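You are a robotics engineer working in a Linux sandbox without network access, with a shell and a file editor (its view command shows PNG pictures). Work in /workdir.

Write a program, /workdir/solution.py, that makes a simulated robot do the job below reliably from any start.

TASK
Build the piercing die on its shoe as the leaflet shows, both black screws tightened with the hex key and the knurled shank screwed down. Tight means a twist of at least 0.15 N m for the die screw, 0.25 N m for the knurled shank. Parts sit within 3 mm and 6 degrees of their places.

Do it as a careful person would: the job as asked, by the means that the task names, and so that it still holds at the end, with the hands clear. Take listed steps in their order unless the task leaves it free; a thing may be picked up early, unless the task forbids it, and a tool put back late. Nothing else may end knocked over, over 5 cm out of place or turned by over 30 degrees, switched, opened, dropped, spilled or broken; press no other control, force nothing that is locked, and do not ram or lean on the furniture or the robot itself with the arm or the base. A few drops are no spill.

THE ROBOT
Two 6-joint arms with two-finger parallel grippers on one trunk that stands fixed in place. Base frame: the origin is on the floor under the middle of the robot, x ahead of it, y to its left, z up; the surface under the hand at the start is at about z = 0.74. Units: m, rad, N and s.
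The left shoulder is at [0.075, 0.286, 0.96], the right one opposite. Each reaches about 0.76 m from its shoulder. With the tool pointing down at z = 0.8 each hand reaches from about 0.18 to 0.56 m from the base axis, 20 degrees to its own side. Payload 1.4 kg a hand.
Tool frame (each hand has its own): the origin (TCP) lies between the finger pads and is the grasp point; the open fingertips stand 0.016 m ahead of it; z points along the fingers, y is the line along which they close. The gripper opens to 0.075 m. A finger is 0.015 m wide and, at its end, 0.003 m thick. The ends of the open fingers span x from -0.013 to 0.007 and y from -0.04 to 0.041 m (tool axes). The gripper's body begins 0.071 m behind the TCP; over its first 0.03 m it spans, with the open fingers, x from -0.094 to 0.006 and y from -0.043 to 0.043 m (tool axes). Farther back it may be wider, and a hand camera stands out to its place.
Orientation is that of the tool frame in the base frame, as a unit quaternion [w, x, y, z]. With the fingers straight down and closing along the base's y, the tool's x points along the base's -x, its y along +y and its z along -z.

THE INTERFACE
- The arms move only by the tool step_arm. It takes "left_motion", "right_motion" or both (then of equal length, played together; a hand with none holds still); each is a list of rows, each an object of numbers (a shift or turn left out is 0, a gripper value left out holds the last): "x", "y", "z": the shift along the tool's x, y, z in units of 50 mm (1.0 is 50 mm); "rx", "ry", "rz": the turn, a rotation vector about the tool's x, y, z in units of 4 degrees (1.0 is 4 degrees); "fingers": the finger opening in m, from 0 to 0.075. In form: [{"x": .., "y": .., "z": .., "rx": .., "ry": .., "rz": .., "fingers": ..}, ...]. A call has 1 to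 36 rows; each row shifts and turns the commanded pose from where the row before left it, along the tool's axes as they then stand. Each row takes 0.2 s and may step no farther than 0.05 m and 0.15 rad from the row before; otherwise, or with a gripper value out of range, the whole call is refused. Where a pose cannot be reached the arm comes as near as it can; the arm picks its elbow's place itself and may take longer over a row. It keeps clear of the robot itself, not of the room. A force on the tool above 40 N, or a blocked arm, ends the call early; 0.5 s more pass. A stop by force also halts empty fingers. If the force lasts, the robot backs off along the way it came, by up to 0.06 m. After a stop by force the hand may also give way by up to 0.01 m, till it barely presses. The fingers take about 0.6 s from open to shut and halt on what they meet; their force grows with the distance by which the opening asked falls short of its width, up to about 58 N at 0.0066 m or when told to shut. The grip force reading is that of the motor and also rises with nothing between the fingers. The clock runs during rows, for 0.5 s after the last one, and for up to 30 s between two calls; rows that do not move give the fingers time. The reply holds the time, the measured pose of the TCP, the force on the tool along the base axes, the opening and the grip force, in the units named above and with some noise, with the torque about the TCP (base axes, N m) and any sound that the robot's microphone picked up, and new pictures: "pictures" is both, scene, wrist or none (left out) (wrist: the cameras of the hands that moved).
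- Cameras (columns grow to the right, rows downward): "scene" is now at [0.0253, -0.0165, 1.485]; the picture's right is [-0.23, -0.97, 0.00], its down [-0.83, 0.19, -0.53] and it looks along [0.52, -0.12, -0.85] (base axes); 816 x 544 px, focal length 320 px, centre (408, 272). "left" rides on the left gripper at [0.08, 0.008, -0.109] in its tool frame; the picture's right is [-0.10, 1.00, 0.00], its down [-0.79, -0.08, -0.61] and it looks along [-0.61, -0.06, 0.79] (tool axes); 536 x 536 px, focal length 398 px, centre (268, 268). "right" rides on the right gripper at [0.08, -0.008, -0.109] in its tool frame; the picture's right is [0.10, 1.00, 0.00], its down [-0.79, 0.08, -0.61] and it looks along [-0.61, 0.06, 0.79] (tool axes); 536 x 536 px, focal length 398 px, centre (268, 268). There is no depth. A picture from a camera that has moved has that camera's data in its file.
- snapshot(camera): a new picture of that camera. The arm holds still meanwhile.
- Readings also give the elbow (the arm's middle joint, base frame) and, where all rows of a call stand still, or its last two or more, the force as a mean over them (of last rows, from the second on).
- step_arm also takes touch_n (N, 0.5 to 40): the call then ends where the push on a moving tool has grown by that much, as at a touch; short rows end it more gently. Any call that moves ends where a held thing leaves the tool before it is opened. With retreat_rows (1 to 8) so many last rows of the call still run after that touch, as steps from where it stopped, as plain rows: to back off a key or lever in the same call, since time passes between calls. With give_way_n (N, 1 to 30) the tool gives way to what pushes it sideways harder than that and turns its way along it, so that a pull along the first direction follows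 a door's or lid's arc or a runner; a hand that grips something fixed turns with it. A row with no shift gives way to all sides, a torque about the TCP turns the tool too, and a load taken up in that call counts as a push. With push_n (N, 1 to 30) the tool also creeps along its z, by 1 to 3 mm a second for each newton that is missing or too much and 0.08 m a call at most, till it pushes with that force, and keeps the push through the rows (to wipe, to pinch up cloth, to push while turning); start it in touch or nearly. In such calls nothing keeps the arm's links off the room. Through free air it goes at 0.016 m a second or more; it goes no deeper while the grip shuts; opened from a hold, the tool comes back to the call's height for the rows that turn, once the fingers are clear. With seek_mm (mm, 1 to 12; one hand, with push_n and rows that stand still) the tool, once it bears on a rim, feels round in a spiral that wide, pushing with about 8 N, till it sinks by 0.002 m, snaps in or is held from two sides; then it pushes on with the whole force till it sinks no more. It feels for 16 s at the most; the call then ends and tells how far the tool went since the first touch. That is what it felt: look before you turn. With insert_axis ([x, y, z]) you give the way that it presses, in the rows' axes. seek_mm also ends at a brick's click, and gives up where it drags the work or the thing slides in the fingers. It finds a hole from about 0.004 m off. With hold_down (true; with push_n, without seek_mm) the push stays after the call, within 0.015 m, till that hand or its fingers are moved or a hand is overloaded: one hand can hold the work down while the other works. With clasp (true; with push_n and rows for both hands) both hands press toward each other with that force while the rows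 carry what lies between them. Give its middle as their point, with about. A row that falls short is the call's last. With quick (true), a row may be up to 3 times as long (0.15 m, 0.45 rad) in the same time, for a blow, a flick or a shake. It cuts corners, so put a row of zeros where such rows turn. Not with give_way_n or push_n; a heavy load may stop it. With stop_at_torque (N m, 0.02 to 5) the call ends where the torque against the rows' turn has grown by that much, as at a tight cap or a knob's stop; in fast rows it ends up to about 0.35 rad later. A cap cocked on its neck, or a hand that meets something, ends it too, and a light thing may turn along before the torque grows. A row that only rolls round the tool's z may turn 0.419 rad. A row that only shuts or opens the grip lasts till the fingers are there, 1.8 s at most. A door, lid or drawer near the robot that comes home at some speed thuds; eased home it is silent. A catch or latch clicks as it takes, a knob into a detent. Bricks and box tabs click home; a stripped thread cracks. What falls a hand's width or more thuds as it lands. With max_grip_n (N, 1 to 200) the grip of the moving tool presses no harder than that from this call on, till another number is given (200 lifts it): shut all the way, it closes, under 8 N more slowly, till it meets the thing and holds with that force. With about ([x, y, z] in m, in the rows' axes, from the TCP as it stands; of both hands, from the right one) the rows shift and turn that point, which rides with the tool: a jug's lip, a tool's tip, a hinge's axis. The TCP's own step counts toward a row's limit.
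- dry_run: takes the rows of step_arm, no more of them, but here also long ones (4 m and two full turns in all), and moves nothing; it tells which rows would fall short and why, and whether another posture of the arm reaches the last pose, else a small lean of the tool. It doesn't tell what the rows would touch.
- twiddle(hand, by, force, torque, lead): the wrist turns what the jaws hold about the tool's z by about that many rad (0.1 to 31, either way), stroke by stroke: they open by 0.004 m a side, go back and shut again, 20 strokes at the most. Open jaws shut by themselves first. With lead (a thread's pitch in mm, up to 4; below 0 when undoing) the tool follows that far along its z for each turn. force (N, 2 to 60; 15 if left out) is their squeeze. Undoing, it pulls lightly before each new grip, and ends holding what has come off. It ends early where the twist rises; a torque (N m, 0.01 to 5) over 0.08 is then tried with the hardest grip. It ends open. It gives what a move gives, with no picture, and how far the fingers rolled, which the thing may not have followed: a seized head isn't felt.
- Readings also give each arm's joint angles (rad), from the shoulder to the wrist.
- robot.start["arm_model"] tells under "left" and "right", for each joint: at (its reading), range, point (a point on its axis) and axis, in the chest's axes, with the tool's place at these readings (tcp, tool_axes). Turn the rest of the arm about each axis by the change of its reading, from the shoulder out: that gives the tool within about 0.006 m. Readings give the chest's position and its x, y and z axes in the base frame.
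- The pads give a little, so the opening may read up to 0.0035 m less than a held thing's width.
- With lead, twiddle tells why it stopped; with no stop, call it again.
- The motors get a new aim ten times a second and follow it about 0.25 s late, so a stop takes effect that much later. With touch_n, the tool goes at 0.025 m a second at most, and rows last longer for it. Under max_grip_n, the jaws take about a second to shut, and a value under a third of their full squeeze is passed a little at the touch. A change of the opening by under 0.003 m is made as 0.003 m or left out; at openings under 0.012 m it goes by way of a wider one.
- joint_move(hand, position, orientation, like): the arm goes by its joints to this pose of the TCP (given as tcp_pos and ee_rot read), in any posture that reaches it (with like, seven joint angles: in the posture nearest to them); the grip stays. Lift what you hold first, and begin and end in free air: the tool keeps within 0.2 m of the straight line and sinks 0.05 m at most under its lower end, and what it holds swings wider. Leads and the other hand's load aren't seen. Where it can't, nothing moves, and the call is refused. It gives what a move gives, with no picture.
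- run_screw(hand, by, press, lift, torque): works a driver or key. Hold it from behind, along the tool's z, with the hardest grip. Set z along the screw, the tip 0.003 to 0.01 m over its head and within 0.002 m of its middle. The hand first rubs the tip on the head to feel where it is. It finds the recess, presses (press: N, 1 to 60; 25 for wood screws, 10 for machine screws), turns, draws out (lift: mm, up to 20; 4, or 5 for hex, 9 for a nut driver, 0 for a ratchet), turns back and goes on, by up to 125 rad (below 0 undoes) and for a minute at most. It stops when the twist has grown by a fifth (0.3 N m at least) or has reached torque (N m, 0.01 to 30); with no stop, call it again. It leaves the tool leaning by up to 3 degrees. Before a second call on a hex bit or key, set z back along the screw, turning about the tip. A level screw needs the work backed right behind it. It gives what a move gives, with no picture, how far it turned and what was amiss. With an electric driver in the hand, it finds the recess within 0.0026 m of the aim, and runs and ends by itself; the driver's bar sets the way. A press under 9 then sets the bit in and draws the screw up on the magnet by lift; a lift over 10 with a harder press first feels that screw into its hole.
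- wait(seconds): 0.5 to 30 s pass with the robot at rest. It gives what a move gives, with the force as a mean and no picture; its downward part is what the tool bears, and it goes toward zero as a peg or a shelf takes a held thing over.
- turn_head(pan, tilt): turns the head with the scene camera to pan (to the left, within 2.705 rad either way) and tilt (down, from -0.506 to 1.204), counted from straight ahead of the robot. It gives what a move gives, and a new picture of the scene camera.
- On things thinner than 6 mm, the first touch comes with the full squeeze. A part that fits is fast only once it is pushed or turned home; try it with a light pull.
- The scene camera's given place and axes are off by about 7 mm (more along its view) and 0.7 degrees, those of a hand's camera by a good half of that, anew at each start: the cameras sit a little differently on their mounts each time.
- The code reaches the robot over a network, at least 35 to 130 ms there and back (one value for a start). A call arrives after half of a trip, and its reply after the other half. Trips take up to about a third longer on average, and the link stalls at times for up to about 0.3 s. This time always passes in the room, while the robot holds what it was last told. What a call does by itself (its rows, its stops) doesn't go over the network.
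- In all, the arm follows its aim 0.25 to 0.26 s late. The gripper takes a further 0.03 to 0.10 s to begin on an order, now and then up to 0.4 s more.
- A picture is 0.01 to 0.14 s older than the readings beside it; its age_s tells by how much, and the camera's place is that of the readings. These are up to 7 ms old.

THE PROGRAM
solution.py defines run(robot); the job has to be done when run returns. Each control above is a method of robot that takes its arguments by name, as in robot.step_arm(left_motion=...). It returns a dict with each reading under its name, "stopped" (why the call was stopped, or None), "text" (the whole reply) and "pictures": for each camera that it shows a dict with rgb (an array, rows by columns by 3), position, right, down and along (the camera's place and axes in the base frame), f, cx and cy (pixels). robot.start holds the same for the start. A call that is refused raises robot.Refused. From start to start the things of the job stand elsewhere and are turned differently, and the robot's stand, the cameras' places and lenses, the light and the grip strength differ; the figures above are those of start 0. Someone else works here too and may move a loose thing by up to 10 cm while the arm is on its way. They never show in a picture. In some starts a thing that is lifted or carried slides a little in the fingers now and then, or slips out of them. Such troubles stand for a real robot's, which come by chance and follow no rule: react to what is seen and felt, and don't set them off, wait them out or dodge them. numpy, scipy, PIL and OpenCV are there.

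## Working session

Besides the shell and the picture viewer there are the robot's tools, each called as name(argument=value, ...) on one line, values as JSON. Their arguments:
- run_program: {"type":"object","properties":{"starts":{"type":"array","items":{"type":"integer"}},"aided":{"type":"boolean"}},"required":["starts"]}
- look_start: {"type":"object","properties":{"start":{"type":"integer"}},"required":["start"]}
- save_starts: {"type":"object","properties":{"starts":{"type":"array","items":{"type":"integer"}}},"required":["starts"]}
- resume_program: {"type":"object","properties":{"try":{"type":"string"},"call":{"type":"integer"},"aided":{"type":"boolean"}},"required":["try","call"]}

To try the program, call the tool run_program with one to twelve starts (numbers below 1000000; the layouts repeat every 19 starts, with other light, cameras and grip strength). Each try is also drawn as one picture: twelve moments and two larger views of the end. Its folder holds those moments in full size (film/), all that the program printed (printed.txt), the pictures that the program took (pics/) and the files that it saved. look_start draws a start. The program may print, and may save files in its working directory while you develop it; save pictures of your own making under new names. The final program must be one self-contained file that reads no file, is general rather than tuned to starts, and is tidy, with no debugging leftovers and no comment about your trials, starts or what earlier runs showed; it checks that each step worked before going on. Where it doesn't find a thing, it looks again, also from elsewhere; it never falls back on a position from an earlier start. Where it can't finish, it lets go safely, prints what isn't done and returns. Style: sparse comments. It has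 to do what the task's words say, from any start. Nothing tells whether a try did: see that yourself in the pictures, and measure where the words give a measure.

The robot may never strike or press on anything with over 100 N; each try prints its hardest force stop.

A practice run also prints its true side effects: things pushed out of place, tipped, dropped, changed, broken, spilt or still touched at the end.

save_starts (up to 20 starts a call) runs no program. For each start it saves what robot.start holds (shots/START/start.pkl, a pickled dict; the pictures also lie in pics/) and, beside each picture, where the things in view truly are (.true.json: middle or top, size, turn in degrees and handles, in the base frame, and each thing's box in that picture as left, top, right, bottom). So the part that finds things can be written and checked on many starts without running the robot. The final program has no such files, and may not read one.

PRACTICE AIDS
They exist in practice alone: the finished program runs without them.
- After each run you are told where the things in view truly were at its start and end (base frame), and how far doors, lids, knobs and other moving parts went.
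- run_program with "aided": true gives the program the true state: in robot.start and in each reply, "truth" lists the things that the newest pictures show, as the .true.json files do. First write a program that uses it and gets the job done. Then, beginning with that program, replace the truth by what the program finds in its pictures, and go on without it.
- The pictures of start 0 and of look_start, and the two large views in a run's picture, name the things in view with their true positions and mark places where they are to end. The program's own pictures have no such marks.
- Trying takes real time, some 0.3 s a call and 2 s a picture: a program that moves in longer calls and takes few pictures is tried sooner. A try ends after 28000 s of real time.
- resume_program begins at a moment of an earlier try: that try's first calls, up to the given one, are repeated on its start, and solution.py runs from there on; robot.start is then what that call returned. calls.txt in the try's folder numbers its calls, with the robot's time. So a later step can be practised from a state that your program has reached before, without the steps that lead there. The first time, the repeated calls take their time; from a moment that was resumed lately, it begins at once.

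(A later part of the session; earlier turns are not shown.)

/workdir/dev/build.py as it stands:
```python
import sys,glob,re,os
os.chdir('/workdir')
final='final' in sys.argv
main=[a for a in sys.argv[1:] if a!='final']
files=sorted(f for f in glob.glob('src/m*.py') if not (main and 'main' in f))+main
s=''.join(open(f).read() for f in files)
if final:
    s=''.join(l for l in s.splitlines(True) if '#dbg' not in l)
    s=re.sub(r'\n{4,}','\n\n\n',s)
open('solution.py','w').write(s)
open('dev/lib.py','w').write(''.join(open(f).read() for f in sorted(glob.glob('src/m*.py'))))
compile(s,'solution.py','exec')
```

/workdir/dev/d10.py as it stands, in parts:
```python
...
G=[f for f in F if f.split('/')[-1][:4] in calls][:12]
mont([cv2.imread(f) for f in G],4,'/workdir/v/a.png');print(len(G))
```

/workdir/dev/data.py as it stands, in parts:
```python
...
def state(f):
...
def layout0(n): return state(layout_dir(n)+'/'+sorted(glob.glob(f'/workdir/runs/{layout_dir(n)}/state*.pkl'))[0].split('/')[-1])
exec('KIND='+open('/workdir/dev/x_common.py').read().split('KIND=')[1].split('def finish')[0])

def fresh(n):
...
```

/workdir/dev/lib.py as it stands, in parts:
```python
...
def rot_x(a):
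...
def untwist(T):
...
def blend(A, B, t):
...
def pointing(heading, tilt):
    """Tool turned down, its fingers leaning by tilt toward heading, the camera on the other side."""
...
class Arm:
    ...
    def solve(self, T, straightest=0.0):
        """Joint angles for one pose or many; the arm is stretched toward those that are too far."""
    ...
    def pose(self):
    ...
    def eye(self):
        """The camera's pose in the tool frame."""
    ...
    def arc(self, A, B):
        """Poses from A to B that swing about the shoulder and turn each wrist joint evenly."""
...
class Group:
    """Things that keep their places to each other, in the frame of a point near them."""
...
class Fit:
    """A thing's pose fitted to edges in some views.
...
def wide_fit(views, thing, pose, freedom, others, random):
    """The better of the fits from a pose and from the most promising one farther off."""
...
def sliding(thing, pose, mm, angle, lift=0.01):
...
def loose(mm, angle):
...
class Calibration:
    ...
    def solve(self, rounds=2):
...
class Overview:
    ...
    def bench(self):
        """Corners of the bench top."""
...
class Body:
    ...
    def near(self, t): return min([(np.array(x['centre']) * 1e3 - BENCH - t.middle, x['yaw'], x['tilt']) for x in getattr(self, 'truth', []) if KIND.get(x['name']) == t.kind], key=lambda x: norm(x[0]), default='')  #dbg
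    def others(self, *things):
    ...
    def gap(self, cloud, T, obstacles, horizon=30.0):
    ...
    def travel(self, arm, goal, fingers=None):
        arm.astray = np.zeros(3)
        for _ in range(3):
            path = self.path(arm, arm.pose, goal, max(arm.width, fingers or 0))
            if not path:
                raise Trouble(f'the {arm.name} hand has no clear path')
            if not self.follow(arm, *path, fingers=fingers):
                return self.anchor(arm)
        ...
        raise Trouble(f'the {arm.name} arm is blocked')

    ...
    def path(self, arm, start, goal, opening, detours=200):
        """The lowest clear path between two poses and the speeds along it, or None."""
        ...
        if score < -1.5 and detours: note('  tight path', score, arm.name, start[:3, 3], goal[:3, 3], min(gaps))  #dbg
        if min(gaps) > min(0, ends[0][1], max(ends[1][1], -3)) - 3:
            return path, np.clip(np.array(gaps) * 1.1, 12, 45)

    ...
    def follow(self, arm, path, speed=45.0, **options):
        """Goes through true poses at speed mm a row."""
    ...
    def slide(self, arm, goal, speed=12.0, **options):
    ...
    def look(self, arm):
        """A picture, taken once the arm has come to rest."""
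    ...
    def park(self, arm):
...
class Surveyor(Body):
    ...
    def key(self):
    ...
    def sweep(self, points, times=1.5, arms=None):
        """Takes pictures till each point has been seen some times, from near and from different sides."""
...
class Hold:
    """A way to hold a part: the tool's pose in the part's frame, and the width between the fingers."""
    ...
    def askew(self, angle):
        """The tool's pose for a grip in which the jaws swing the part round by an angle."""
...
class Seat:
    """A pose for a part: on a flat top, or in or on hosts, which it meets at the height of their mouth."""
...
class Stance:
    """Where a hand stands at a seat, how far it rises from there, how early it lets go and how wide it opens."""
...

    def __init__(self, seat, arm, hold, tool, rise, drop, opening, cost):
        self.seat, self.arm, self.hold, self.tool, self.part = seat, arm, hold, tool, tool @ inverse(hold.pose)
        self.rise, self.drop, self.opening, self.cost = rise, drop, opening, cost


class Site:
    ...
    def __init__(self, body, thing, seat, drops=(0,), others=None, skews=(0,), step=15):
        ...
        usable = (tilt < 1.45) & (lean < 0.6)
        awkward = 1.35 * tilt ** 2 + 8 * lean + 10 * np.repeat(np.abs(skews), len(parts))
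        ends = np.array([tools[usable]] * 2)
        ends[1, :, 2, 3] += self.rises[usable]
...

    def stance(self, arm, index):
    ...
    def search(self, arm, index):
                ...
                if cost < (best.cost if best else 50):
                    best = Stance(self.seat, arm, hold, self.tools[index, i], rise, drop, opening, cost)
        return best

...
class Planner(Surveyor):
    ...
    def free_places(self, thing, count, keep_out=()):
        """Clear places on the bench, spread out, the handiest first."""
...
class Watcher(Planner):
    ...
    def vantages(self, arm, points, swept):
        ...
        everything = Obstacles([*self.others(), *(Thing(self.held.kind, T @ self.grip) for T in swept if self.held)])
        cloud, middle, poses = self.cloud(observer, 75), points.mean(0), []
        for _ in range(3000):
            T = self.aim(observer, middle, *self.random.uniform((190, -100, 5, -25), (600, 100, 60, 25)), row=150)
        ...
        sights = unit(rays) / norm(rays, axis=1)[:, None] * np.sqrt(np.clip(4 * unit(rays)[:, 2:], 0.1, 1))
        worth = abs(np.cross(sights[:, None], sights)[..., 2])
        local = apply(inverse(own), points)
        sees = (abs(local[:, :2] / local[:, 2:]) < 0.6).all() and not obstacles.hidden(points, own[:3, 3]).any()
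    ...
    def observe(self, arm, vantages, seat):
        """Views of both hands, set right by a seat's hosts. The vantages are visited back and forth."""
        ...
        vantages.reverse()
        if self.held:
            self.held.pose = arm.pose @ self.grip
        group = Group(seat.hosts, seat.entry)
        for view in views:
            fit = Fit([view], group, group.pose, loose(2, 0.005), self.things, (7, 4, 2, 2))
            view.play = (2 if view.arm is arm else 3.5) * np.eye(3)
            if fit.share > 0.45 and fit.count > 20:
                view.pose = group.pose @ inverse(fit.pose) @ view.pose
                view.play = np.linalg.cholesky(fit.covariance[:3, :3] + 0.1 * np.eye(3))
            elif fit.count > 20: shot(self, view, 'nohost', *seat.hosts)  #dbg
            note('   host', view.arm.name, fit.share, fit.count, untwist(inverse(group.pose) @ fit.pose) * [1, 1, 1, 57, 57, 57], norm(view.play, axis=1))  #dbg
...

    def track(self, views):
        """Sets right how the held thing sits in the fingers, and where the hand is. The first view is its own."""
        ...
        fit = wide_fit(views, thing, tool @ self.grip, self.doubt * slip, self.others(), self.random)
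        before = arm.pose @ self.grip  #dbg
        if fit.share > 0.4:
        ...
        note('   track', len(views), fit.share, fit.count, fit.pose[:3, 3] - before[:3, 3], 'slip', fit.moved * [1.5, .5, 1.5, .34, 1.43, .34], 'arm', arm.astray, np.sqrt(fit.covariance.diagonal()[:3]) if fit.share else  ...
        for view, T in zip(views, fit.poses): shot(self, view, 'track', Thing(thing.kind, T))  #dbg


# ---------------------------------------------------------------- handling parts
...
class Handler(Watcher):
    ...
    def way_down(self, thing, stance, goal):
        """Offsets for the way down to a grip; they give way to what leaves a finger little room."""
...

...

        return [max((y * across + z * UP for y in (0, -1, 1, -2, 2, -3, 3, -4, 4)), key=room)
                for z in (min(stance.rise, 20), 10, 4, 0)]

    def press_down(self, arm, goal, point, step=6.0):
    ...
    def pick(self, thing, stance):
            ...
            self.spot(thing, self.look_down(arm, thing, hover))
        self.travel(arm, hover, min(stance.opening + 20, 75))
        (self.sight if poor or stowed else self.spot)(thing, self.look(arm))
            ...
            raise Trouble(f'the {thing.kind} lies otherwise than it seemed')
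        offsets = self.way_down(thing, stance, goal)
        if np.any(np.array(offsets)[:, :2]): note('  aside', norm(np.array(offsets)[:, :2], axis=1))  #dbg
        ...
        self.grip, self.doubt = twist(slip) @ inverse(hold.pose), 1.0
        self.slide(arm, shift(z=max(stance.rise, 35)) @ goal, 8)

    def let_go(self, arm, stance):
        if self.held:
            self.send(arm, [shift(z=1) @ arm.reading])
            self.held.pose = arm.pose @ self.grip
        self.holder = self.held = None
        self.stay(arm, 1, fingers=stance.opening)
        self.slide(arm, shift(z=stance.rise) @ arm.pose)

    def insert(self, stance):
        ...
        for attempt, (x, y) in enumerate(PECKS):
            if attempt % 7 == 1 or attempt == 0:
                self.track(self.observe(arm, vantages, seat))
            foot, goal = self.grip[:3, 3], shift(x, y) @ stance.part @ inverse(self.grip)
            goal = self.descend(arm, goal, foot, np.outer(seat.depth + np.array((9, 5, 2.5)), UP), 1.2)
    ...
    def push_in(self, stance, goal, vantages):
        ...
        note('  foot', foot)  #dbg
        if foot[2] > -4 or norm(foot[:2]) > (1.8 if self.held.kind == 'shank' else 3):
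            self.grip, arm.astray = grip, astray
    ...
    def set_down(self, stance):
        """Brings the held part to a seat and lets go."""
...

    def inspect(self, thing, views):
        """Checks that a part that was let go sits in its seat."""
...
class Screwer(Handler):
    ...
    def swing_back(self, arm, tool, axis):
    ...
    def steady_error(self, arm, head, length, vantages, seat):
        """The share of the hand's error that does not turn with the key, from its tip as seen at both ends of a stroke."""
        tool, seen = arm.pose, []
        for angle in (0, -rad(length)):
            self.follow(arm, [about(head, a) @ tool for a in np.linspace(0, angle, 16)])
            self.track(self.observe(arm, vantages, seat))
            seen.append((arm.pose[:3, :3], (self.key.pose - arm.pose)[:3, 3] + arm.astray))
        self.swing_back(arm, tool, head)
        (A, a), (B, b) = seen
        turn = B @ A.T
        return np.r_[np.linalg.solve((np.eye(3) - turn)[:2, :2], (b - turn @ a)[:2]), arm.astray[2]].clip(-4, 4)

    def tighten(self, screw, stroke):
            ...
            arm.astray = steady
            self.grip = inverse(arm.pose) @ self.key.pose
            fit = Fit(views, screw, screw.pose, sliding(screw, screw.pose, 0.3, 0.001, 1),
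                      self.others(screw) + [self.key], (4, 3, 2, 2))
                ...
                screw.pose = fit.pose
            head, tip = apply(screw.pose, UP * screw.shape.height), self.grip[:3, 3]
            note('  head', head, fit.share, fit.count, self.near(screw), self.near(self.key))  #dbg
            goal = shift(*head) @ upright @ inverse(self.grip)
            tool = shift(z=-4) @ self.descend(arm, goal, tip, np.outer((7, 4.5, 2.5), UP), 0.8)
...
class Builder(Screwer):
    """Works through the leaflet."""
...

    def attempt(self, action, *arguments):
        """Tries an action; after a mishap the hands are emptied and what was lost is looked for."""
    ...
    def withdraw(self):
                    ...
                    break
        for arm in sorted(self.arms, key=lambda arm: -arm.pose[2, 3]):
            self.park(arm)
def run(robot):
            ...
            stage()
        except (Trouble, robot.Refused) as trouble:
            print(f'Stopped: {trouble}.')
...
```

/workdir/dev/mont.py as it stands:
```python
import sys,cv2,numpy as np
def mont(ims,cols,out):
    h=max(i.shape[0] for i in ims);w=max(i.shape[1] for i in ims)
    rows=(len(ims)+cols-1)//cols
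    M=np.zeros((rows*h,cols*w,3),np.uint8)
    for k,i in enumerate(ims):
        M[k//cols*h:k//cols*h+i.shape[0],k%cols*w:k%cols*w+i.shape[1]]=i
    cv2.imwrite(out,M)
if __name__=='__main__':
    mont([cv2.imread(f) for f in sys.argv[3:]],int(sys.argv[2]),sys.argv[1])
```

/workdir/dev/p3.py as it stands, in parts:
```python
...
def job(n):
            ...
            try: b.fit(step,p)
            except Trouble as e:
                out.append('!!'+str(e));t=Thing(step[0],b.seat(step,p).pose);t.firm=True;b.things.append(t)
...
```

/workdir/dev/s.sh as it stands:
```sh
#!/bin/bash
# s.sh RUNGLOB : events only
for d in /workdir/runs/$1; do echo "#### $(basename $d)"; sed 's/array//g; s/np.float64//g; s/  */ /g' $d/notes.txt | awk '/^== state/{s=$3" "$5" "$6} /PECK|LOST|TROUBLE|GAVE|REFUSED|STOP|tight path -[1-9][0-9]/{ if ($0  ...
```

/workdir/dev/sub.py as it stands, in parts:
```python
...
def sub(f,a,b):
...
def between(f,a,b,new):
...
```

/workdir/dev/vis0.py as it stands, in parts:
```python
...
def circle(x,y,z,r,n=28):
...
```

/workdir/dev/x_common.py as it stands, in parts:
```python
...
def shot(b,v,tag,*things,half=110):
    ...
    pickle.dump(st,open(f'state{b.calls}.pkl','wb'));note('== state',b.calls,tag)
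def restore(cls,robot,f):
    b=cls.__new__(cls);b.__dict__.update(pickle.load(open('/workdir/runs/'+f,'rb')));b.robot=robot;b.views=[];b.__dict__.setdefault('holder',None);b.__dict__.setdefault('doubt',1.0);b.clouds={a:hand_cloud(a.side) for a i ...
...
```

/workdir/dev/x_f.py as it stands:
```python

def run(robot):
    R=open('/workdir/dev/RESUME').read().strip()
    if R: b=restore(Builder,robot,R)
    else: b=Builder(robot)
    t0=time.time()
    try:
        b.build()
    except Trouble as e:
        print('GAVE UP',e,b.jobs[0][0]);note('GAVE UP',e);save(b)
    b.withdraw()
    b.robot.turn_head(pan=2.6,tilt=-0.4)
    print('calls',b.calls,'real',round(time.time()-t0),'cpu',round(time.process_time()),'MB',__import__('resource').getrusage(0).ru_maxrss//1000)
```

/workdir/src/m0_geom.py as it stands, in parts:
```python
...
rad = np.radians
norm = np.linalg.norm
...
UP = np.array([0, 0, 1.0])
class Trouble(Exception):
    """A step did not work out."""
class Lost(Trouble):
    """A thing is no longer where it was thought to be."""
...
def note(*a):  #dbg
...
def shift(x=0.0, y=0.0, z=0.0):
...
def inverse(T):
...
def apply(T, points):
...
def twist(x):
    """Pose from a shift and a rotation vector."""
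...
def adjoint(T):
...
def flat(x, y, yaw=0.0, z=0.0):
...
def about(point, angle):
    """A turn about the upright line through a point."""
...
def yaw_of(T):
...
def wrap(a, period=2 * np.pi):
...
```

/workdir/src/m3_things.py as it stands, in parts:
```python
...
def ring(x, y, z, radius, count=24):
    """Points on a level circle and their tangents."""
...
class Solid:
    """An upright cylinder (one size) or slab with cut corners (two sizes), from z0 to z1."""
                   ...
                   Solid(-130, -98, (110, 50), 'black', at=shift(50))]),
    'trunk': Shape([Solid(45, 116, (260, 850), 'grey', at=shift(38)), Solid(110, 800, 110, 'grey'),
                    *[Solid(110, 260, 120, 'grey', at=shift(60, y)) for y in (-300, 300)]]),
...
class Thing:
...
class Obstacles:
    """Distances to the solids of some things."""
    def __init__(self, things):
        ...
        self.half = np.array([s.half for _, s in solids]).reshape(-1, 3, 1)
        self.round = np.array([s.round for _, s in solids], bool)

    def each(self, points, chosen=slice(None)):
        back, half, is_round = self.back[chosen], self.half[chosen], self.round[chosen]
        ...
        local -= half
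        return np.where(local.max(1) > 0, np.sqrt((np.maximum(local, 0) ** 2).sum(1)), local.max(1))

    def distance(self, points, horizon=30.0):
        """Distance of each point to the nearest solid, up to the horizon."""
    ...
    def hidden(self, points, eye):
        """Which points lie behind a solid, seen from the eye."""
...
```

```bash
cd /workdir && sed -n 1,60p src/m3_things.py && cat src/m0_geom.py | sed -n 1,122p | grep -n "^def \|^import\|^from\|#dbg" ; cat dev/sub.py
```

```text
# ---------------------------------------------------------------- things

COLOURS = ['steel', 'polished', 'black', 'brass', 'bronze', 'blue', 'grey', 'bright', 'hole', 'cream', 'red']


def ring(x, y, z, radius, count=24):
    """Points on a level circle and their tangents."""
    a = np.arange(count) * 2 * np.pi / count
    return np.c_[x + radius * np.cos(a), y + radius * np.sin(a), z + 0 * a], np.c_[-np.sin(a), np.cos(a), 0 * a]


def polygon(corners, step):
    """Points along a closed polygon and their tangents."""
    sides = np.roll(corners, -1, 0) - corners
    ends = np.r_[0, np.cumsum(norm(sides, axis=1))]
    count = max(int(ends[-1] / step), 8)
    at = (np.arange(count) + 0.5) * ends[-1] / count
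    i = np.searchsorted(ends, at) - 1
    tangents = unit(sides[i])
    return corners[i] + tangents * (at - ends[i])[:, None], tangents


class Solid:
    """An upright cylinder (one size) or slab with cut corners (two sizes), from z0 to z1."""

    def __init__(self, z0, z1, size, colour, corner=0.0, chamfer=0.6, at=np.eye(4), sides=24):
        self.round = np.isscalar(size)
        self.half = np.r_[np.ones(2) * size, z1 - z0] / 2
        self.pose = at @ shift(z=(z0 + z1) / 2)
        self.colour, self.corner, self.chamfer, self.sides = colour, corner, chamfer, sides
        h = self.half[2]
        self.vertices = np.vstack([self.section(z, inset) for z, inset in
                                   ((-h, chamfer), (chamfer - h, 0), (h - chamfer, 0), (h, chamfer))])

    def section(self, z, inset=0.0):
        a, b = self.half[:2] - inset
        if self.round:
            return apply(self.pose, ring(0, 0, z, a, self.sides)[0])
        c = max(self.corner, 0.1)
        half = np.array([(a, b - c), (a - c, b), (c - a, b), (-a, b - c)])
        return apply(self.pose, np.c_[np.vstack([half, -half]), np.full(8, z)])

    def surface(self, step):
        """Points on the solid, and their normals times the area that each stands for."""
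        a, b, h = self.half
        levels = max(round(2 * h / step), 2)
        points, normals = [], []
        for z in ((np.arange(levels) + 0.5) / levels * 2 - 1) * h:
            around, tangents = polygon(self.section(z), step)
            points.append(around)
            normals.append(np.cross(tangents, self.pose[:3, 2]) * norm(np.diff(around, axis=0), axis=1).max() * 2 * h / levels)
        fine = min(step * 0.7, a / 2.6)
        x, y = np.meshgrid(*(np.arange(0.5 - round(w / fine), round(w / fine)) * w / round(w / fine) for w in (a, b)))
        inside = np.hypot(x, y) < a if self.round else abs(x) + abs(y) < a + b - self.corner
        for s in (-1, 1):
            points.append(apply(self.pose, np.c_[x[inside], y[inside], np.full(inside.sum(), s * h)]))
            normals.append(np.tile(s * self.pose[:3, 2] * 4 * a * b / x.size, (inside.sum(), 1)))
        return np.vstack(points), np.vstack(normals)
5:from collections import Counter
6:from functools import cache
7:from itertools import product
9:import cv2
10:import numpy as np
11:from scipy.optimize import least_squares
12:from scipy.spatial.transform import Rotation
13:import pickle, time, os, sys  #dbg
34:LOG = []  #dbg
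35:def note(*a):  #dbg
36:    with open('notes.txt', 'a') as f:  #dbg
37:        print(*[np.round(x, 2) if isinstance(x, (float, np.ndarray, np.floating)) else x for x in a], file=f)  #dbg
38:np.set_printoptions(precision=2, suppress=True, linewidth=170)  #dbg
43:def shift(x=0.0, y=0.0, z=0.0):
47:def rot_x(a):
52:def rot_y(a):
57:def rot_z(a):
62:def frame(R, p):
68:def inverse(T):
72:def apply(T, points):
76:def twist(x):
81:def untwist(T):
85:def adjoint(T):
92:def flat(x, y, yaw=0.0, z=0.0):
96:def about(point, angle):
101:def yaw_of(T):
105:def wrap(a, period=2 * np.pi):
109:def unit(v):
113:def blend(A, B, t):
120:def pointing(heading, tilt):
import os
os.chdir('/workdir')
def sub(f,a,b):
    import glob
    f=glob.glob(f'src/{f}*.py')[0] if '/' not in f else f
    s=open(f).read();assert a in s,(f,a);open(f,'w').write(s.replace(a,b))
def between(f,a,b,new):
    import glob
    f=glob.glob(f'src/{f}*.py')[0] if '/' not in f else f
    s=open(f).read();i=s.index(a);j=s.index(b,i) if b else len(s);open(f,'w').write(s[:i]+new+s[j:])
```

```bash
cd /workdir && sed -n 60,99p src/m3_things.py && PYTHONPATH=dev python - <<'E'
from sub import *
# trunk margin
sub('m3_','''    """An upright cylinder (one size) or slab with cut corners (two sizes), from z0 to z1."""

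    def __init__(self, z0, z1, size, colour, corner=0.0, chamfer=0.6, at=np.eye(4), sides=24):
        self.round = np.isscalar(size)''','''    """An upright cylinder (one size) or slab with cut corners (two sizes), from z0 to z1, with a berth to be given."""

    def __init__(self, z0, z1, size, colour, corner=0.0, chamfer=0.6, at=np.eye(4), sides=24, berth=0.0):
        self.round, self.berth = np.isscalar(size), berth''')
sub('m3_',"Solid(45, 116, (260, 850), 'grey', at=shift(38))","Solid(45, 116, (260, 850), 'grey', at=shift(38), berth=24)")
sub('m3_','''        self.round = np.array([s.round for _, s in solids], bool)
''','''        self.round = np.array([s.round for _, s in solids], bool)
        self.berth = np.array([s.berth for _, s in solids])[:, None]
''')
sub('m3_','''np.sqrt((np.maximum(local, 0) ** 2).sum(1)), local.max(1))''','''np.sqrt((np.maximum(local, 0) ** 2).sum(1)), local.max(1)) - self.berth[chosen]''')
# travel
sub('m5_','self.path(arm, arm.pose, goal, max(arm.width, fingers or 0))','self.path(arm, arm.pose, goal, fingers or arm.width)')
sub('m5_','if min(gaps) > min(0, ends[0][1], max(ends[1][1], -3)) - 3:','if min(gaps) > min(0, ends[0][1], gaps[-1]) - 3 and gaps[-1] > -3:')
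# skew as part of a stance
sub('m7_','''    def __init__(self, seat, arm, hold, tool, rise, drop, opening, cost):
        self.seat, self.arm, self.hold, self.tool, self.part = seat, arm, hold, tool, tool @ inverse(hold.pose)
''','''    def __init__(self, seat, arm, hold, tool, rise, drop, opening, cost, skew=0.0):
        self.seat, self.arm, self.hold, self.tool, self.skew = seat, arm, hold, tool, skew
        self.part = tool @ inverse(hold.askew(skew))
''')
sub('m7_','''        awkward = 1.35 * tilt ** 2 + 8 * lean + 10 * np.repeat(np.abs(skews), len(parts))
''','''        self.skews = np.repeat(skews, len(parts))
        awkward = 1.35 * tilt ** 2 + 8 * lean + 10 * abs(self.skews)
''')
sub('m7_','self.tools[index, i], rise, drop, opening, cost)','self.tools[index, i], rise, drop, opening, cost, self.skews[i])')
# watcher
sub('m8_','''        cloud, middle, poses = self.cloud(observer, 75), points.mean(0), []
''','''        clutter = Obstacles([t for t in self.others() if not t.firm])
        cloud, middle, poses = self.cloud(observer, 75), points.mean(0), []
''')
sub('m8_','''        worth = abs(np.cross(sights[:, None], sights)[..., 2])
''','''        sights *= [[1 - 0.9 * clutter.hidden(ring(*middle, 14, 8)[0], middle + ray).mean()] for ray in rays]
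        worth = abs(np.cross(sights[:, None], sights)[..., 2])
''')
sub('m8_','''        if self.held:
            self.held.pose = arm.pose @ self.grip
        group = Group(seat.hosts, seat.entry)
        for view in views:
            fit = Fit([view], group, group.pose, loose(2, 0.005), self.things, (7, 4, 2, 2))
            view.play = (2 if view.arm is arm else 3.5) * np.eye(3)
''','''        if self.held:
            self.held.pose = arm.pose @ self.grip
        return self.by_hosts(views, seat)

    def by_hosts(self, views, seat):
        group = Group(seat.hosts, seat.entry)
        for view in views:
            fit = Fit([view], group, group.pose, loose(2, 0.005), self.things, (7, 4, 2, 2))
            view.play = (2 if view is views[0] else 3.5) * np.eye(3)
''')
between('m8_','    def track(self, views):','        before = arm.pose @ self.grip  #dbg','''    def fit_in_hand(self, views, tool, grip):
        slip = adjoint(inverse(grip) @ shift(z=8)) @ np.diag([1.5, 0.5, 1.5, 0.006, 0.025, 0.006])
        return wide_fit(views, self.held, tool @ grip, self.doubt * slip, self.others(), self.random)

    def track(self, views):
        """Sets right how the held thing sits in the fingers, and where the hand is. The first view is its own.

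        Returns the share of its outline that was found.
        """
        arm, thing = self.holder, self.held
        tool = views[0].pose @ inverse(arm.eye)
        fit = self.fit_in_hand(views, tool, self.grip)
''')
sub('m8_','''        for view, T in zip(views, fit.poses): shot(self, view, 'track', Thing(thing.kind, T))  #dbg
''','''        for view, T in zip(views, fit.poses): shot(self, view, 'track', Thing(thing.kind, T))  #dbg
        return fit.share
''')
sub('m8_','''        return [max((y * across + z * UP for y in (0, -1, 1, -2, 2, -3, 3, -4, 4)), key=room)
                for z in (min(stance.rise, 20), 10, 4, 0)]
''','''        offsets = [max((y * across + z * UP for y in (0, -1, 1, -2, 2, -3, 3, -4, 4)), key=room)
                   for z in (min(stance.rise, 20), 10, 4, 0)]
        if min(map(room, offsets)) < -2.5:
            raise Trouble(f'the {thing.kind} lies too close to something')
        return offsets
''')
between('m8_','        self.travel(arm, hover, min(stance.opening + 20, 75))','        offsets = self.way_down(','''        obstacles, openings = Obstacles(self.others()), np.minimum(stance.opening + np.array((0, 10, 20)), 75)
        self.travel(arm, hover, max(w for w in openings if w == openings[0] or self.gap(self.cloud(arm, w), hover, obstacles) > 5))
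        (self.sight if poor or stowed else self.spot)(thing, self.look(arm))
        thing.pose = thing.pose @ variant
        stance.astray = (arm.astray + (stance.part - thing.pose)[:3, 3]).clip(-4, 4)
        goal = thing.pose @ hold.askew(stance.skew)
        if norm(goal[:3, :3] - stance.tool[:3, :3]) > 0.7 or norm((goal - stance.tool)[:3, 3]) > 13 or arm.margin(goal) < -0.03:
            raise Trouble(f'the {thing.kind} lies otherwise than it seemed')
''')
sub('m8_','''        self.slide(arm, shift(z=max(stance.rise, 35)) @ goal, 8)
''','''        self.slide(arm, shift(z=max(stance.rise, 35)) @ goal, 8)
        if stance.skew:
            view = self.look(arm)
            grips = [twist(slip) @ inverse(hold.askew(angle)) for angle in np.linspace(0, stance.skew, 4)]
            shares = [self.fit_in_hand([view], arm.pose, grip).share for grip in grips]
            note('  skew', stance.skew, np.array(shares))  #dbg
            if max(shares) > shares[0] + 0.1:
                self.grip = grips[np.argmax(shares)]
                raise Trouble(f'the {thing.kind} sits askew in the fingers')
''')
sub('m8_','''            if attempt % 7 == 1 or attempt == 0:
                self.track(self.observe(arm, vantages, seat))
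''','''            if attempt in (0, 1, 8, 15) and self.track(self.observe(arm, vantages, seat)) < 0.33 and attempt > 1:
                break
''')
sub('m8_','''norm(foot[:2]) > (1.8 if self.held.kind == 'shank' else 3):''','''norm(foot[:2]) > (1.8 if self.held.kind == 'shank' else 3 if foot[2] > -7 else 7):''')
between('m8_','    def inspect(self, thing, views):',None,'''    def lay_down(self, rest):
        """Sets the held part on a free place, the same way up as in a pose in which it rested."""
        arm, thing, hold = self.holder, self.held, Hold(inverse(self.grip), (0, 0, 0), self.clamp, 0)
        rest = shift(*-rest[:2, 3], -apply(rest, thing.shape.vertices)[:, 2].min()) @ rest
        opening, obstacles = min(self.clamp + 15, 75), Obstacles(self.others())
        cloud = self.cloud(arm, opening)

        def ease(tool):
            margin = min(arm.margin(tool), arm.margin(shift(z=40) @ tool), 0.3)
            return margin if margin < 0 else min(margin, (obstacles.distance(apply(tool, cloud[:, :3]), 80) - cloud[:, 3]).min() / 40)

        tool = max((flat(x, y, rad(yaw)) @ rest @ hold.pose for x, y in self.free_places(thing, 12) for yaw in range(0, 360, 15)), key=ease)
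        note('  lay down', tool[:3, 3], ease(tool))  #dbg
        if ease(tool) < 0:
            raise Trouble(f'there is no place for the {thing.kind}')
        self.set_down(Stance(Seat(tool @ self.grip), arm, hold, tool, 40, 0, opening, 0))

    def inspect(self, thing, views):
        """Checks that a part that was let go sits in its seat. A bad verdict needs a second look."""
        seat, play = thing.seat, 0.5 if thing.shape.round else 2
        poses = [shift(z=z) @ seat.pose for z in (0, *np.arange(5, seat.depth + 3, 4))]
        for second in (False, True):
            if second:
                top = ring(*thing.pose[:2, 3], thing.pose[2, 3] + thing.shape.height + 2, 5, 6)[0]
                views = self.by_hosts(self.sweep(top, 3), seat) or views
            fits = [Fit(views, thing, T, sliding(thing, T, play, 0.02, 1.5), self.others(thing), (4, 3, 2, 2)) for T in poses]
            best = max(fits, key=lambda fit: fit.share + 0.12 * (fit is fits[0]))
            off = best.pose[:3, 3] - seat.pose[:3, 3]
            note('  inspect', thing.kind, best.share, best.count, off, np.degrees(wrap(yaw_of(best.pose) - yaw_of(seat.pose))), [round(float(f.share), 2) for f in fits][:6], self.near(Thing(thing.kind, seat.pose)))  #dbg
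            for view, T in zip(views, best.poses): shot(self, view, 'seat', Thing(thing.kind, T))  #dbg
            gone = best.share < 0.35 and fits[0].count > 30
            thing.pose = best.pose if not gone and (off[2] > 3.5 or not thing.shape.round) else seat.pose
            if not gone and off[2] < 3.5 and norm(off[:2]) < 3:
                return
            note('DOUBT')  #dbg
        if gone:
            raise Lost(thing, 'is not in its place')
        raise Trouble(f'the {thing.kind} does not sit right')
''')
# key
between('m8b_','        tool, seen = arm.pose, []','        turn = B @ A.T','''        tool, seen = arm.pose, []
        self.track(self.observe(arm, vantages, seat))
        self.follow(arm, [about(head, a) @ tool for a in np.linspace(0, -rad(length), 16)])
        for _ in range(2):
            self.track(self.observe(arm, vantages, seat))
            seen.append((arm.pose[:3, :3], (self.key.pose - arm.pose)[:3, 3] + arm.astray))
            self.swing_back(arm, tool, head)
        (A, a), (B, b) = seen
''')
sub('m8b_','''            self.grip = inverse(arm.pose) @ self.key.pose
''','''            grip = inverse(arm.pose) @ self.key.pose
''')
sub('m8b_','''head, tip = apply(screw.pose, UP * screw.shape.height), self.grip[:3, 3]''','''head, tip = apply(screw.pose, UP * screw.shape.height), grip[:3, 3]''')
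sub('m8b_','''goal = shift(*head) @ upright @ inverse(self.grip)''','''goal = shift(*head) @ upright @ inverse(grip)''')
# builder
sub('m9_build','''                if self.held:
                    self.set_down(self.origin)
        except Lost as lost:''','''                self.put_back()
        except Lost as lost:''')
sub('m9_build','''    def attempt(self, action, *arguments):''','''    def put_back(self):
        """Returns a held part to where it was taken, or else to a free place."""
        if self.held and not self.origin.skew:
            try:
                self.set_down(self.origin)
            except Lost:
                raise
            except Trouble:
                note('TROUBLE again', sys.exc_info()[1])  #dbg
                pass
        if self.held:
            self.lay_down(self.origin.part)

    def attempt(self, action, *arguments):''')
between('m9_build','''        if self.held:
            arm, thing = self.holder, self.held''','        for arm in sorted(','''        self.put_back()
''')
E
cat src/m0_geom.py | sed -n 14,42p
```

```text
        return np.vstack(points), np.vstack(normals)


class Shape:
    """Solids, and the mouths (x, y, z, radius) of the holes in their top faces."""

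    def __init__(self, solids, holes=()):
        self.solids, self.holes = solids, np.reshape(holes, (-1, 4))
        self.vertices = np.vstack([s.vertices for s in solids])
        self.height = self.vertices[:, 2].max()
        self.radius = norm(self.vertices[:, :2], axis=1).max()
        self.round = all(s.round for s in solids)
        self.skin = np.vstack([polygon(s.section(z), 8 + self.radius / 10)[0] for s in solids
                               for z in np.linspace(-s.half[2], s.half[2], 2 + int(s.half[2] / 8))])
        faces = [s.surface(1.6 + (self.radius + self.height / 4) / 14) for s in solids]
        self.points, self.normals = (np.vstack(column) for column in zip(*faces))
        self.colours = np.repeat([COLOURS.index(s.colour) for s in solids], [len(f[0]) for f in faces])
        for x, y, z, radius in self.holes:
            mouth = (norm(self.points[:, :2] - (x, y), axis=1) < radius) & (self.normals[:, 2] != 0)
            self.colours[mouth] = COLOURS.index('hole')


def turned(*steps, bore=0):
    """A round part from its (length, diameter, colour) steps, foot first."""
    levels = np.cumsum([0] + [step[0] for step in steps])
    solids = [Solid(z0, z1, d, colour) for z0, z1, (_, d, colour) in zip(levels, levels[1:], steps)]
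    return Shape(solids, [(0, 0, levels[-1], bore / 2)] if bore else ())


def drilled(size, corner, height, colour, holes, extras=()):
    return Shape([Solid(0, height, size, colour, corner, 0.3), *extras], [(x, y, height, r) for x, y, r in holes])


def clamps(x, size, height, colour):
    return [solid for s in (-1, 1) for solid in (Solid(0, height, size, colour, at=shift(s * x)),
                                                 Solid(height, height + 7, 15, colour, at=shift(s * x)))]


PINS, SCREWS = ((-23, 18), (23, -18)), ((23, 18), (-23, -18))
PILLARS, PUNCHES = ((-58, 0), (58, 0)), ((-12.5, 0), (12.5, 0))

cv2.setNumThreads(1)
rad = np.radians
norm = np.linalg.norm
BENCH = np.array([0, 0, 740.0])
UP = np.array([0, 0, 1.0])


class Trouble(Exception):
    """A step did not work out."""


class Lost(Trouble):
    """A thing is no longer where it was thought to be."""

    def __init__(self, thing, how):
        super().__init__(f'the {thing.kind} {how}')
        self.thing = thing


LOG = []  #dbg
def note(*a):  #dbg
    with open('notes.txt', 'a') as f:  #dbg
        print(*[np.round(x, 2) if isinstance(x, (float, np.ndarray, np.floating)) else x for x in a], file=f)  #dbg
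np.set_printoptions(precision=2, suppress=True, linewidth=170)  #dbg


# ---------------------------------------------------------------- geometry
```

```bash
cd /workdir && PYTHONPATH=dev python - <<'E'
from sub import *
sub('m0_','class Lost(Trouble):','class Lost(Exception):')
sub('m0_','from functools import cache','from contextlib import suppress\nfrom functools import cache')
between('m9_build','    def put_back(self):','        except Lost as lost:','''    def put_back(self):
        """Returns a held part to where it was taken, or else to a free place."""
        if self.held and not self.origin.skew:
            with suppress(Trouble):
                self.set_down(self.origin)
        if self.held:
            self.lay_down(self.origin.part)

    def attempt(self, action, *arguments):
        """Tries an action; after a mishap the hands are emptied and what was lost is looked for."""
        try:
            try:
                action(*arguments)
                return True
            except Trouble:
                note('TROUBLE', sys.exc_info()[1])  #dbg
                self.put_back()
''')
sub('m9_main','except (Trouble, robot.Refused)','except (Trouble, Lost, robot.Refused)')
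sub('dev/x_f.py','except Trouble as e:','except (Trouble,Lost) as e:')
sub('dev/x_common.py','def restore(','Stance.skew=0.0\ndef restore(')
sub('dev/s.sh','PECK|LOST|','PECK|DOUBT|LOST|')
E
python dev/build.py dev/x_common.py dev/x_f.py; cat dev/p3.py; cd dev; export OMP_NUM_THREADS=1 OPENBLAS_NUM_THREADS=1; (python p3.py 0 1 2 3 4 5 6 7 8 9 > /tmp/p3a.txt 2>&1 &) ; timeout 570 python p3.py 10 11 12 13 14 15 16 17 18 > /tmp/p3b.txt 2>&1; cat /tmp/p3a.txt /tmp/p3b.txt | cut -c1-260
```

```text
from data import *
import lib,sys
from multiprocessing import Pool
def job(n):
    b=fresh(n);out=[];t0=time.time();b.origin=None
    def carry(t,s,d):
        a=s.arm;c=s.hold.cost+s.cost+d.cost
        ms=[min(a.margin(x.tool),a.margin(shift(z=x.rise)@x.tool)) for x in(s,d)]
        if c>8 or min(ms)<.1 or not d.seat.hosts or b.rack in d.seat.hosts: out.append(f'{t.kind} {a.name[0]} c{c:.1f} a{tilt_of(s.hold)} m{ms[0]:.2f},{ms[1]:.2f}'+(f' VIA {d.seat.pose[2,2]:.1f}' if not d.seat.hosts else ' RACK' if b.rack in d.seat.hosts else ''))
        t.pose,t.seat=d.seat.pose,d.seat
    b.carry=carry;b.search=lambda *a:0
    b.fetch_early()
    for step in STEPS:
        for p in step[1]:
            try: b.fit(step,p)
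            except Trouble as e:
                out.append('!!'+str(e));t=Thing(step[0],b.seat(step,p).pose);t.firm=True;b.things.append(t)
    print(n,f'{time.time()-t0:.0f}s','; '.join(out),flush=True)
if __name__=='__main__':
    with Pool(2) as p: p.map(job,[int(a) for a in sys.argv[1:]] or range(19),1)
0 100s screw l c2.9 a-80 m0.77,0.68 VIA 0.2
1 120s screw l c9.2 a64 m0.20,0.73; shank l c6.9 a72 m0.07,0.63
3 145s screw r c3.3 a104 m0.60,0.35 VIA 0.2; bush r c8.2 a52 m0.12,0.74
4 142s screw l c2.6 a88 m0.68,0.79 VIA 0.2; screw l c3.3 a104 m0.27,0.47 VIA 0.2; bush r c8.4 a56 m0.14,0.64
5 129s screw l c2.6 a88 m0.49,0.62 VIA 0.2; shank l c9.8 a80 m0.23,0.57
11 192s pin r c9.1 a-88 m0.77,0.56 VIA 0.0; pin r c13.4 a-40 m0.39,0.42; screw l c3.3 a-72 m0.26,0.91 VIA 0.2
10 218s pin l c20.7 a-40 m0.51,0.33 VIA 1.0; screw l c11.5 a-40 m0.17,0.17; pillar l c1.8 a16 m0.41,0.71 RACK; screw l c11.9 a-80 m0.06,0.84 VIA 0.2; shank l c3.0 a-72 m0.34,0.98 VIA -0.3
13 106s screw l c3.5 a-96 m0.16,0.73 VIA 0.2
12 183s screw l c5.7 a-40 m0.36,0.43 VIA 0.2; bush r c17.6 a40 m0.04,1.15; shank r c3.9 a-136 m0.10,0.72 VIA -0.3
14 141s screw l c10.1 a-48 m0.11,0.28; screw l c4.5 a120 m0.36,0.35 VIA 0.2
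15 108s shank r c7.3 a152 m0.79,0.82 VIA -0.3; screw l c2.7 a88 m0.61,0.42 VIA 0.2
```

```bash
cd /workdir/dev; export OMP_NUM_THREADS=1 OPENBLAS_NUM_THREADS=1; sleep 120; while pgrep -f "p3.py 0" >/dev/null; do sleep 5; done; pkill -f p3.py; timeout 300 python p3.py 17 18 16 >> /tmp/p3b.txt; (tail -n +6 /tmp/p3a.txt;  tail -n +7 /tmp/p3b.txt) | cut -c1-260
```

```text
6 59s screw l c2.6 a-80 m0.61,0.61 VIA 0.2
7 53s screw l c2.8 a88 m0.40,0.54 VIA 0.2
8 53s shank l c3.4 a144 m0.38,1.07 VIA -0.3
2 634s screw l c5.9 a-96 m0.32,0.29 VIA 0.2; !!no bush is within reach
9 49s screw l c8.4 a-40 m0.11,0.30; screw l c3.2 a104 m0.37,0.48 VIA 0.2
18 66s screw l c13.3 a180 m0.47,0.48 VIA 0.2
17 68s screw l c8.4 a-32 m0.10,0.21; shank l c5.6 a80 m0.09,0.45
16 110s plate r c2.3 a-16 m0.33,0.53 VIA 1.0; screw l c2.8 a88 m0.37,0.48 VIA 0.2; screw l c3.5 a-80 m0.87,0.36 VIA 0.2; shank l c24.3 a80 m0.59,0.18
```

```bash
cd /workdir/dev; export OMP_NUM_THREADS=1 OPENBLAS_NUM_THREADS=1; cat > map.py <<'E'
from data import *
import sys
ims=[]
for n in sys.argv[1:]:
    b=fresh(int(n)) if n.isdigit() else state(n)
    im=np.full((620,1250,3),255,np.uint8);y0=b.bench[:,1].max()+25
    px=lambda P:np.c_[y0-P[:,1],760-P[:,0]].astype(np.int32)
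    cv2.polylines(im,[px(b.bench)],True,(0,100,200))
    for t in b.things:
        for s in t.shape.solids: cv2.polylines(im,[cv2.convexHull(px(apply(t.pose,s.vertices)))],True,(0,0,0) if t.firm else (200,0,0))
        cv2.putText(im,t.kind[:6],tuple(px(t.middle[None])[0].tolist()),0,.45,(0,0,255))
    for a in b.arms:
        for r in (485,670): cv2.circle(im,tuple(px(a.base[None])[0].tolist()),r,(0,180,0))
    cv2.putText(im,str(n),(5,20),0,.7,(0,0,0));ims.append(im)
cv2.imwrite('/workdir/v/a.png',np.vstack(ims))
E
python map.py 2 16; python - <<'E'
from data import *
import re
for n in (2,16):
    b=fresh(n);print([(t.kind,t.middle.round(0),round(t.pose[2,2],2)) for t in b.things if t.kind in('bush','shank','shoe','key')])
E
ls -d ../runs/0[45]*_start2 ../runs/0[45]*_start21 ../runs/0[45]*_start40
```

```text
[('shoe', array([341., -13.,  12.]), np.float64(1.0)), ('key', array([ 453., -392.,   64.]), np.float64(1.0)), ('shank', array([230., 438.,  19.]), np.float64(-0.31)), ('bush', array([ 473., -110.,   14.]), np.float64(1.0)), ('bush', array([ 183., -131.,   14.]), np.float64(1.0))]
[('shoe', array([351., 199.,  12.]), np.float64(1.0)), ('key', array([ 472., -177.,   65.]), np.float64(1.0)), ('shank', array([202., 405.,  19.]), np.float64(-0.31)), ('bush', array([400., -24.,  14.]), np.float64(1.0)), ('bush', array([408., -91.,  14.]), np.float64(1.0))]
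../runs/047_start2
../runs/049_start2ls: cannot access '../runs/0[45]*_start21': No such file or directory
ls: cannot access '../runs/0[45]*_start40': No such file or directory
```

View /workdir/v/a.png

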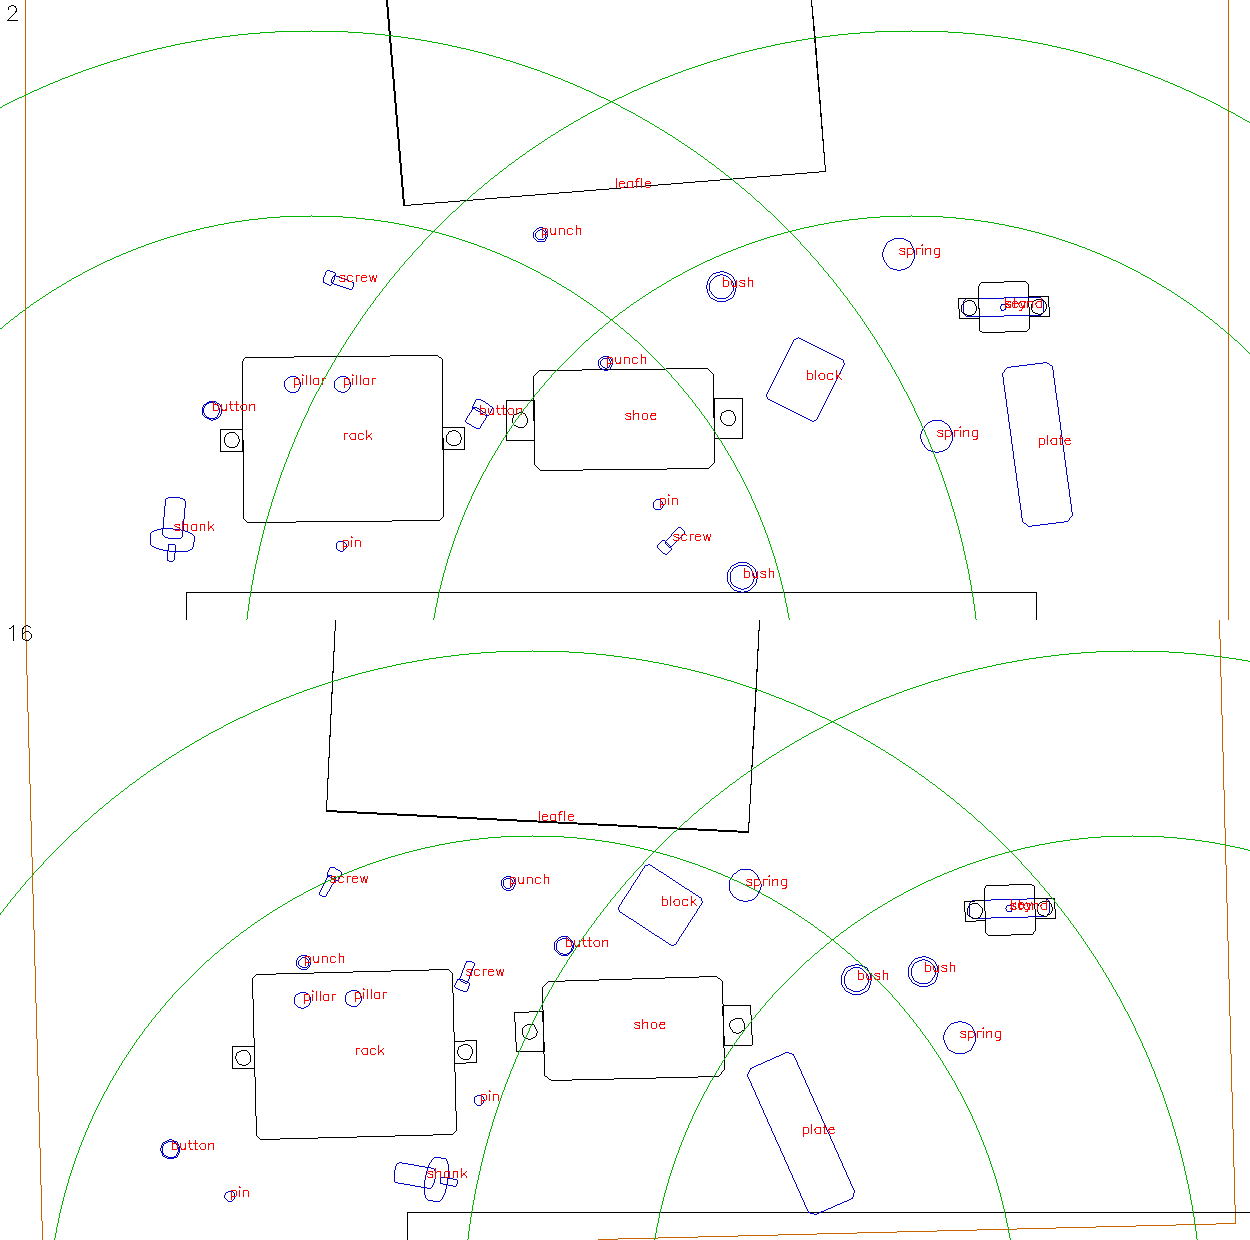

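```bash
cd /workdir && cat > dev/x_p.py <<'E'

def rows_for(A,poses):
    rows=[]
    for T in poses:
        s=untwist(inverse(A)@T)/np.r_[[50]*3,[rad(4)]*3];rows.append(dict(zip(('x','y','z','rx','ry','rz'),s.tolist())));A=T
    return rows
def run(robot):
    import re
    b=Builder(robot);arm=b.arms[1];b.park(b.arms[0]);out=[]
    R=np.random.default_rng(1);trunk=Obstacles([b.things[0]]);n=0
    while len(out)<260 and n<40000:
        n+=1
        T=shift(R.uniform(150,330),R.uniform(-480,50),R.uniform(5,170))@pointing(R.uniform(-np.pi,np.pi),rad(R.uniform(-70,70)))@rot_x(rad(R.uniform(-20,20)))
        c=b.cloud(arm,75);P=apply(T,c[:,:3]);d=trunk.distance(P,200)+24-c[:,3]
        if not -25<d.min()<-12 or P[:,2].min()<0: continue
        way=R.choice(2);S=(shift(x=70) if way else shift(z=70))@T
        if (trunk.distance(apply(S,c[:,:3]),200)+24-c[:,3]).min()<32: continue
        H=shift(z=max(260-S[2,3],0))@S
        def ok(X):
            q=arm.solve(X);return np.minimum(q-arm.low,arm.high-q).min()>.05
        if not all(map(ok,(T,S,H,blend(S,H,.5)))): continue
        mid=arm.arc(arm.command,H);mid=mid[len(mid)//4::len(mid)//4+1]
        r=robot.dry_run(right_motion=rows_for(arm.command,mid+[H,S,T]))
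        out.append((T,S,len(mid)+3,r['text']))
        if len(out)<4: print(len(mid)+3,r['text'][:400])
    pickle.dump(out,open('probe.pkl','wb'));print(len(out))
    robot.turn_head(pan=2.6,tilt=-0.4)
E
python dev/build.py dev/x_common.py dev/x_p.py
```

```text
(no output)
```

run_program(starts=[11])

```text
start 11: the program ran to its end; ended at 42 s after 262 calls; force stops 0; side effects: none; picture: runs/052_start11/film.png
truly, at the start (base frame, m): guide pillar middle [0.493, 0.02, 0.801], turned -90.0 degrees; dowel pin middle [0.47, -0.145, 0.745], turned 91.0 degrees; die button middle [0.592, -0.228, 0.752], turned -157.0 degrees; die spring middle [0.593, -0.31, 0.765], turned -51.0 degrees; guide bush middle [0.563, -0.41, 0.753], turned 141.0 degrees; punch middle [0.268, -0.14, 0.764], turned -49.0 degrees; guide pillar middle [0.493, -0.03, 0.801], turned -90.0 degrees; dowel pin middle [0.273, 0.0, 0.757], turned 141.0 degrees; die button middle [0.393, -0.187, 0.752], turned 148.0 degrees; die spring middle [0.37, -0.68, 0.765], turned -109.0 degrees; guide bush middle [0.343, -0.433, 0.753], turned -73.0 degrees; punch middle [0.297, -0.04, 0.764], turned 120.0 degrees; die block middle [0.564, -0.508, 0.748], turned 109.0 degrees; punch plate middle [0.391, -0.557, 0.749], turned 34.0 degrees; die screw middle [0.33, -0.109, 0.745], turned -119.0 degrees; die screw middle [0.548, -0.164, 0.745], turned 70.0 degrees
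truly, at the end (base frame, m): dowel pin middle [0.47, -0.145, 0.745], turned 91.0 degrees; die button middle [0.592, -0.228, 0.752], turned -157.0 degrees; die spring middle [0.593, -0.31, 0.765], turned -51.0 degrees; guide bush middle [0.563, -0.41, 0.753], turned 141.0 degrees; punch middle [0.268, -0.14, 0.764], turned -49.0 degrees; guide pillar middle [0.493, -0.03, 0.801], turned -90.0 degrees; die button middle [0.393, -0.187, 0.752], turned 148.0 degrees; guide bush middle [0.343, -0.433, 0.753], turned -73.0 degrees; punch plate middle [0.391, -0.557, 0.749], turned 34.0 degrees; die screw middle [0.33, -0.109, 0.745], turned -119.0 degrees; knurled shank middle [0.346, -0.362, 0.759], turned -38.0 degrees
6 right hand would fall short: row 6 (row 6: the arm would meet the robot's body; short by 0.013 m and 0.0 rad; no clear posture reaches the last pose from here; it does with the tool turned by [-0.175, 0.105, -0.175] rad about the base axes)
6 right hand would fall short: row 6 (row 6: the arm would meet the robot's body; short by 0.019 m and 0.0 rad; no clear posture reaches the last pose from here; it does with the tool turned by [-0.401, 0.192, -0.279] rad about the base axes)
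6 right hand would fall short: row 6 (row 6: the arm would meet the robot's body; short by 0.005 m and 0.0 rad; no clear posture reaches the last pose from here; it does with the tool turned by [-0.157, 0.209, -0.035] rad about the base axes)
260
```

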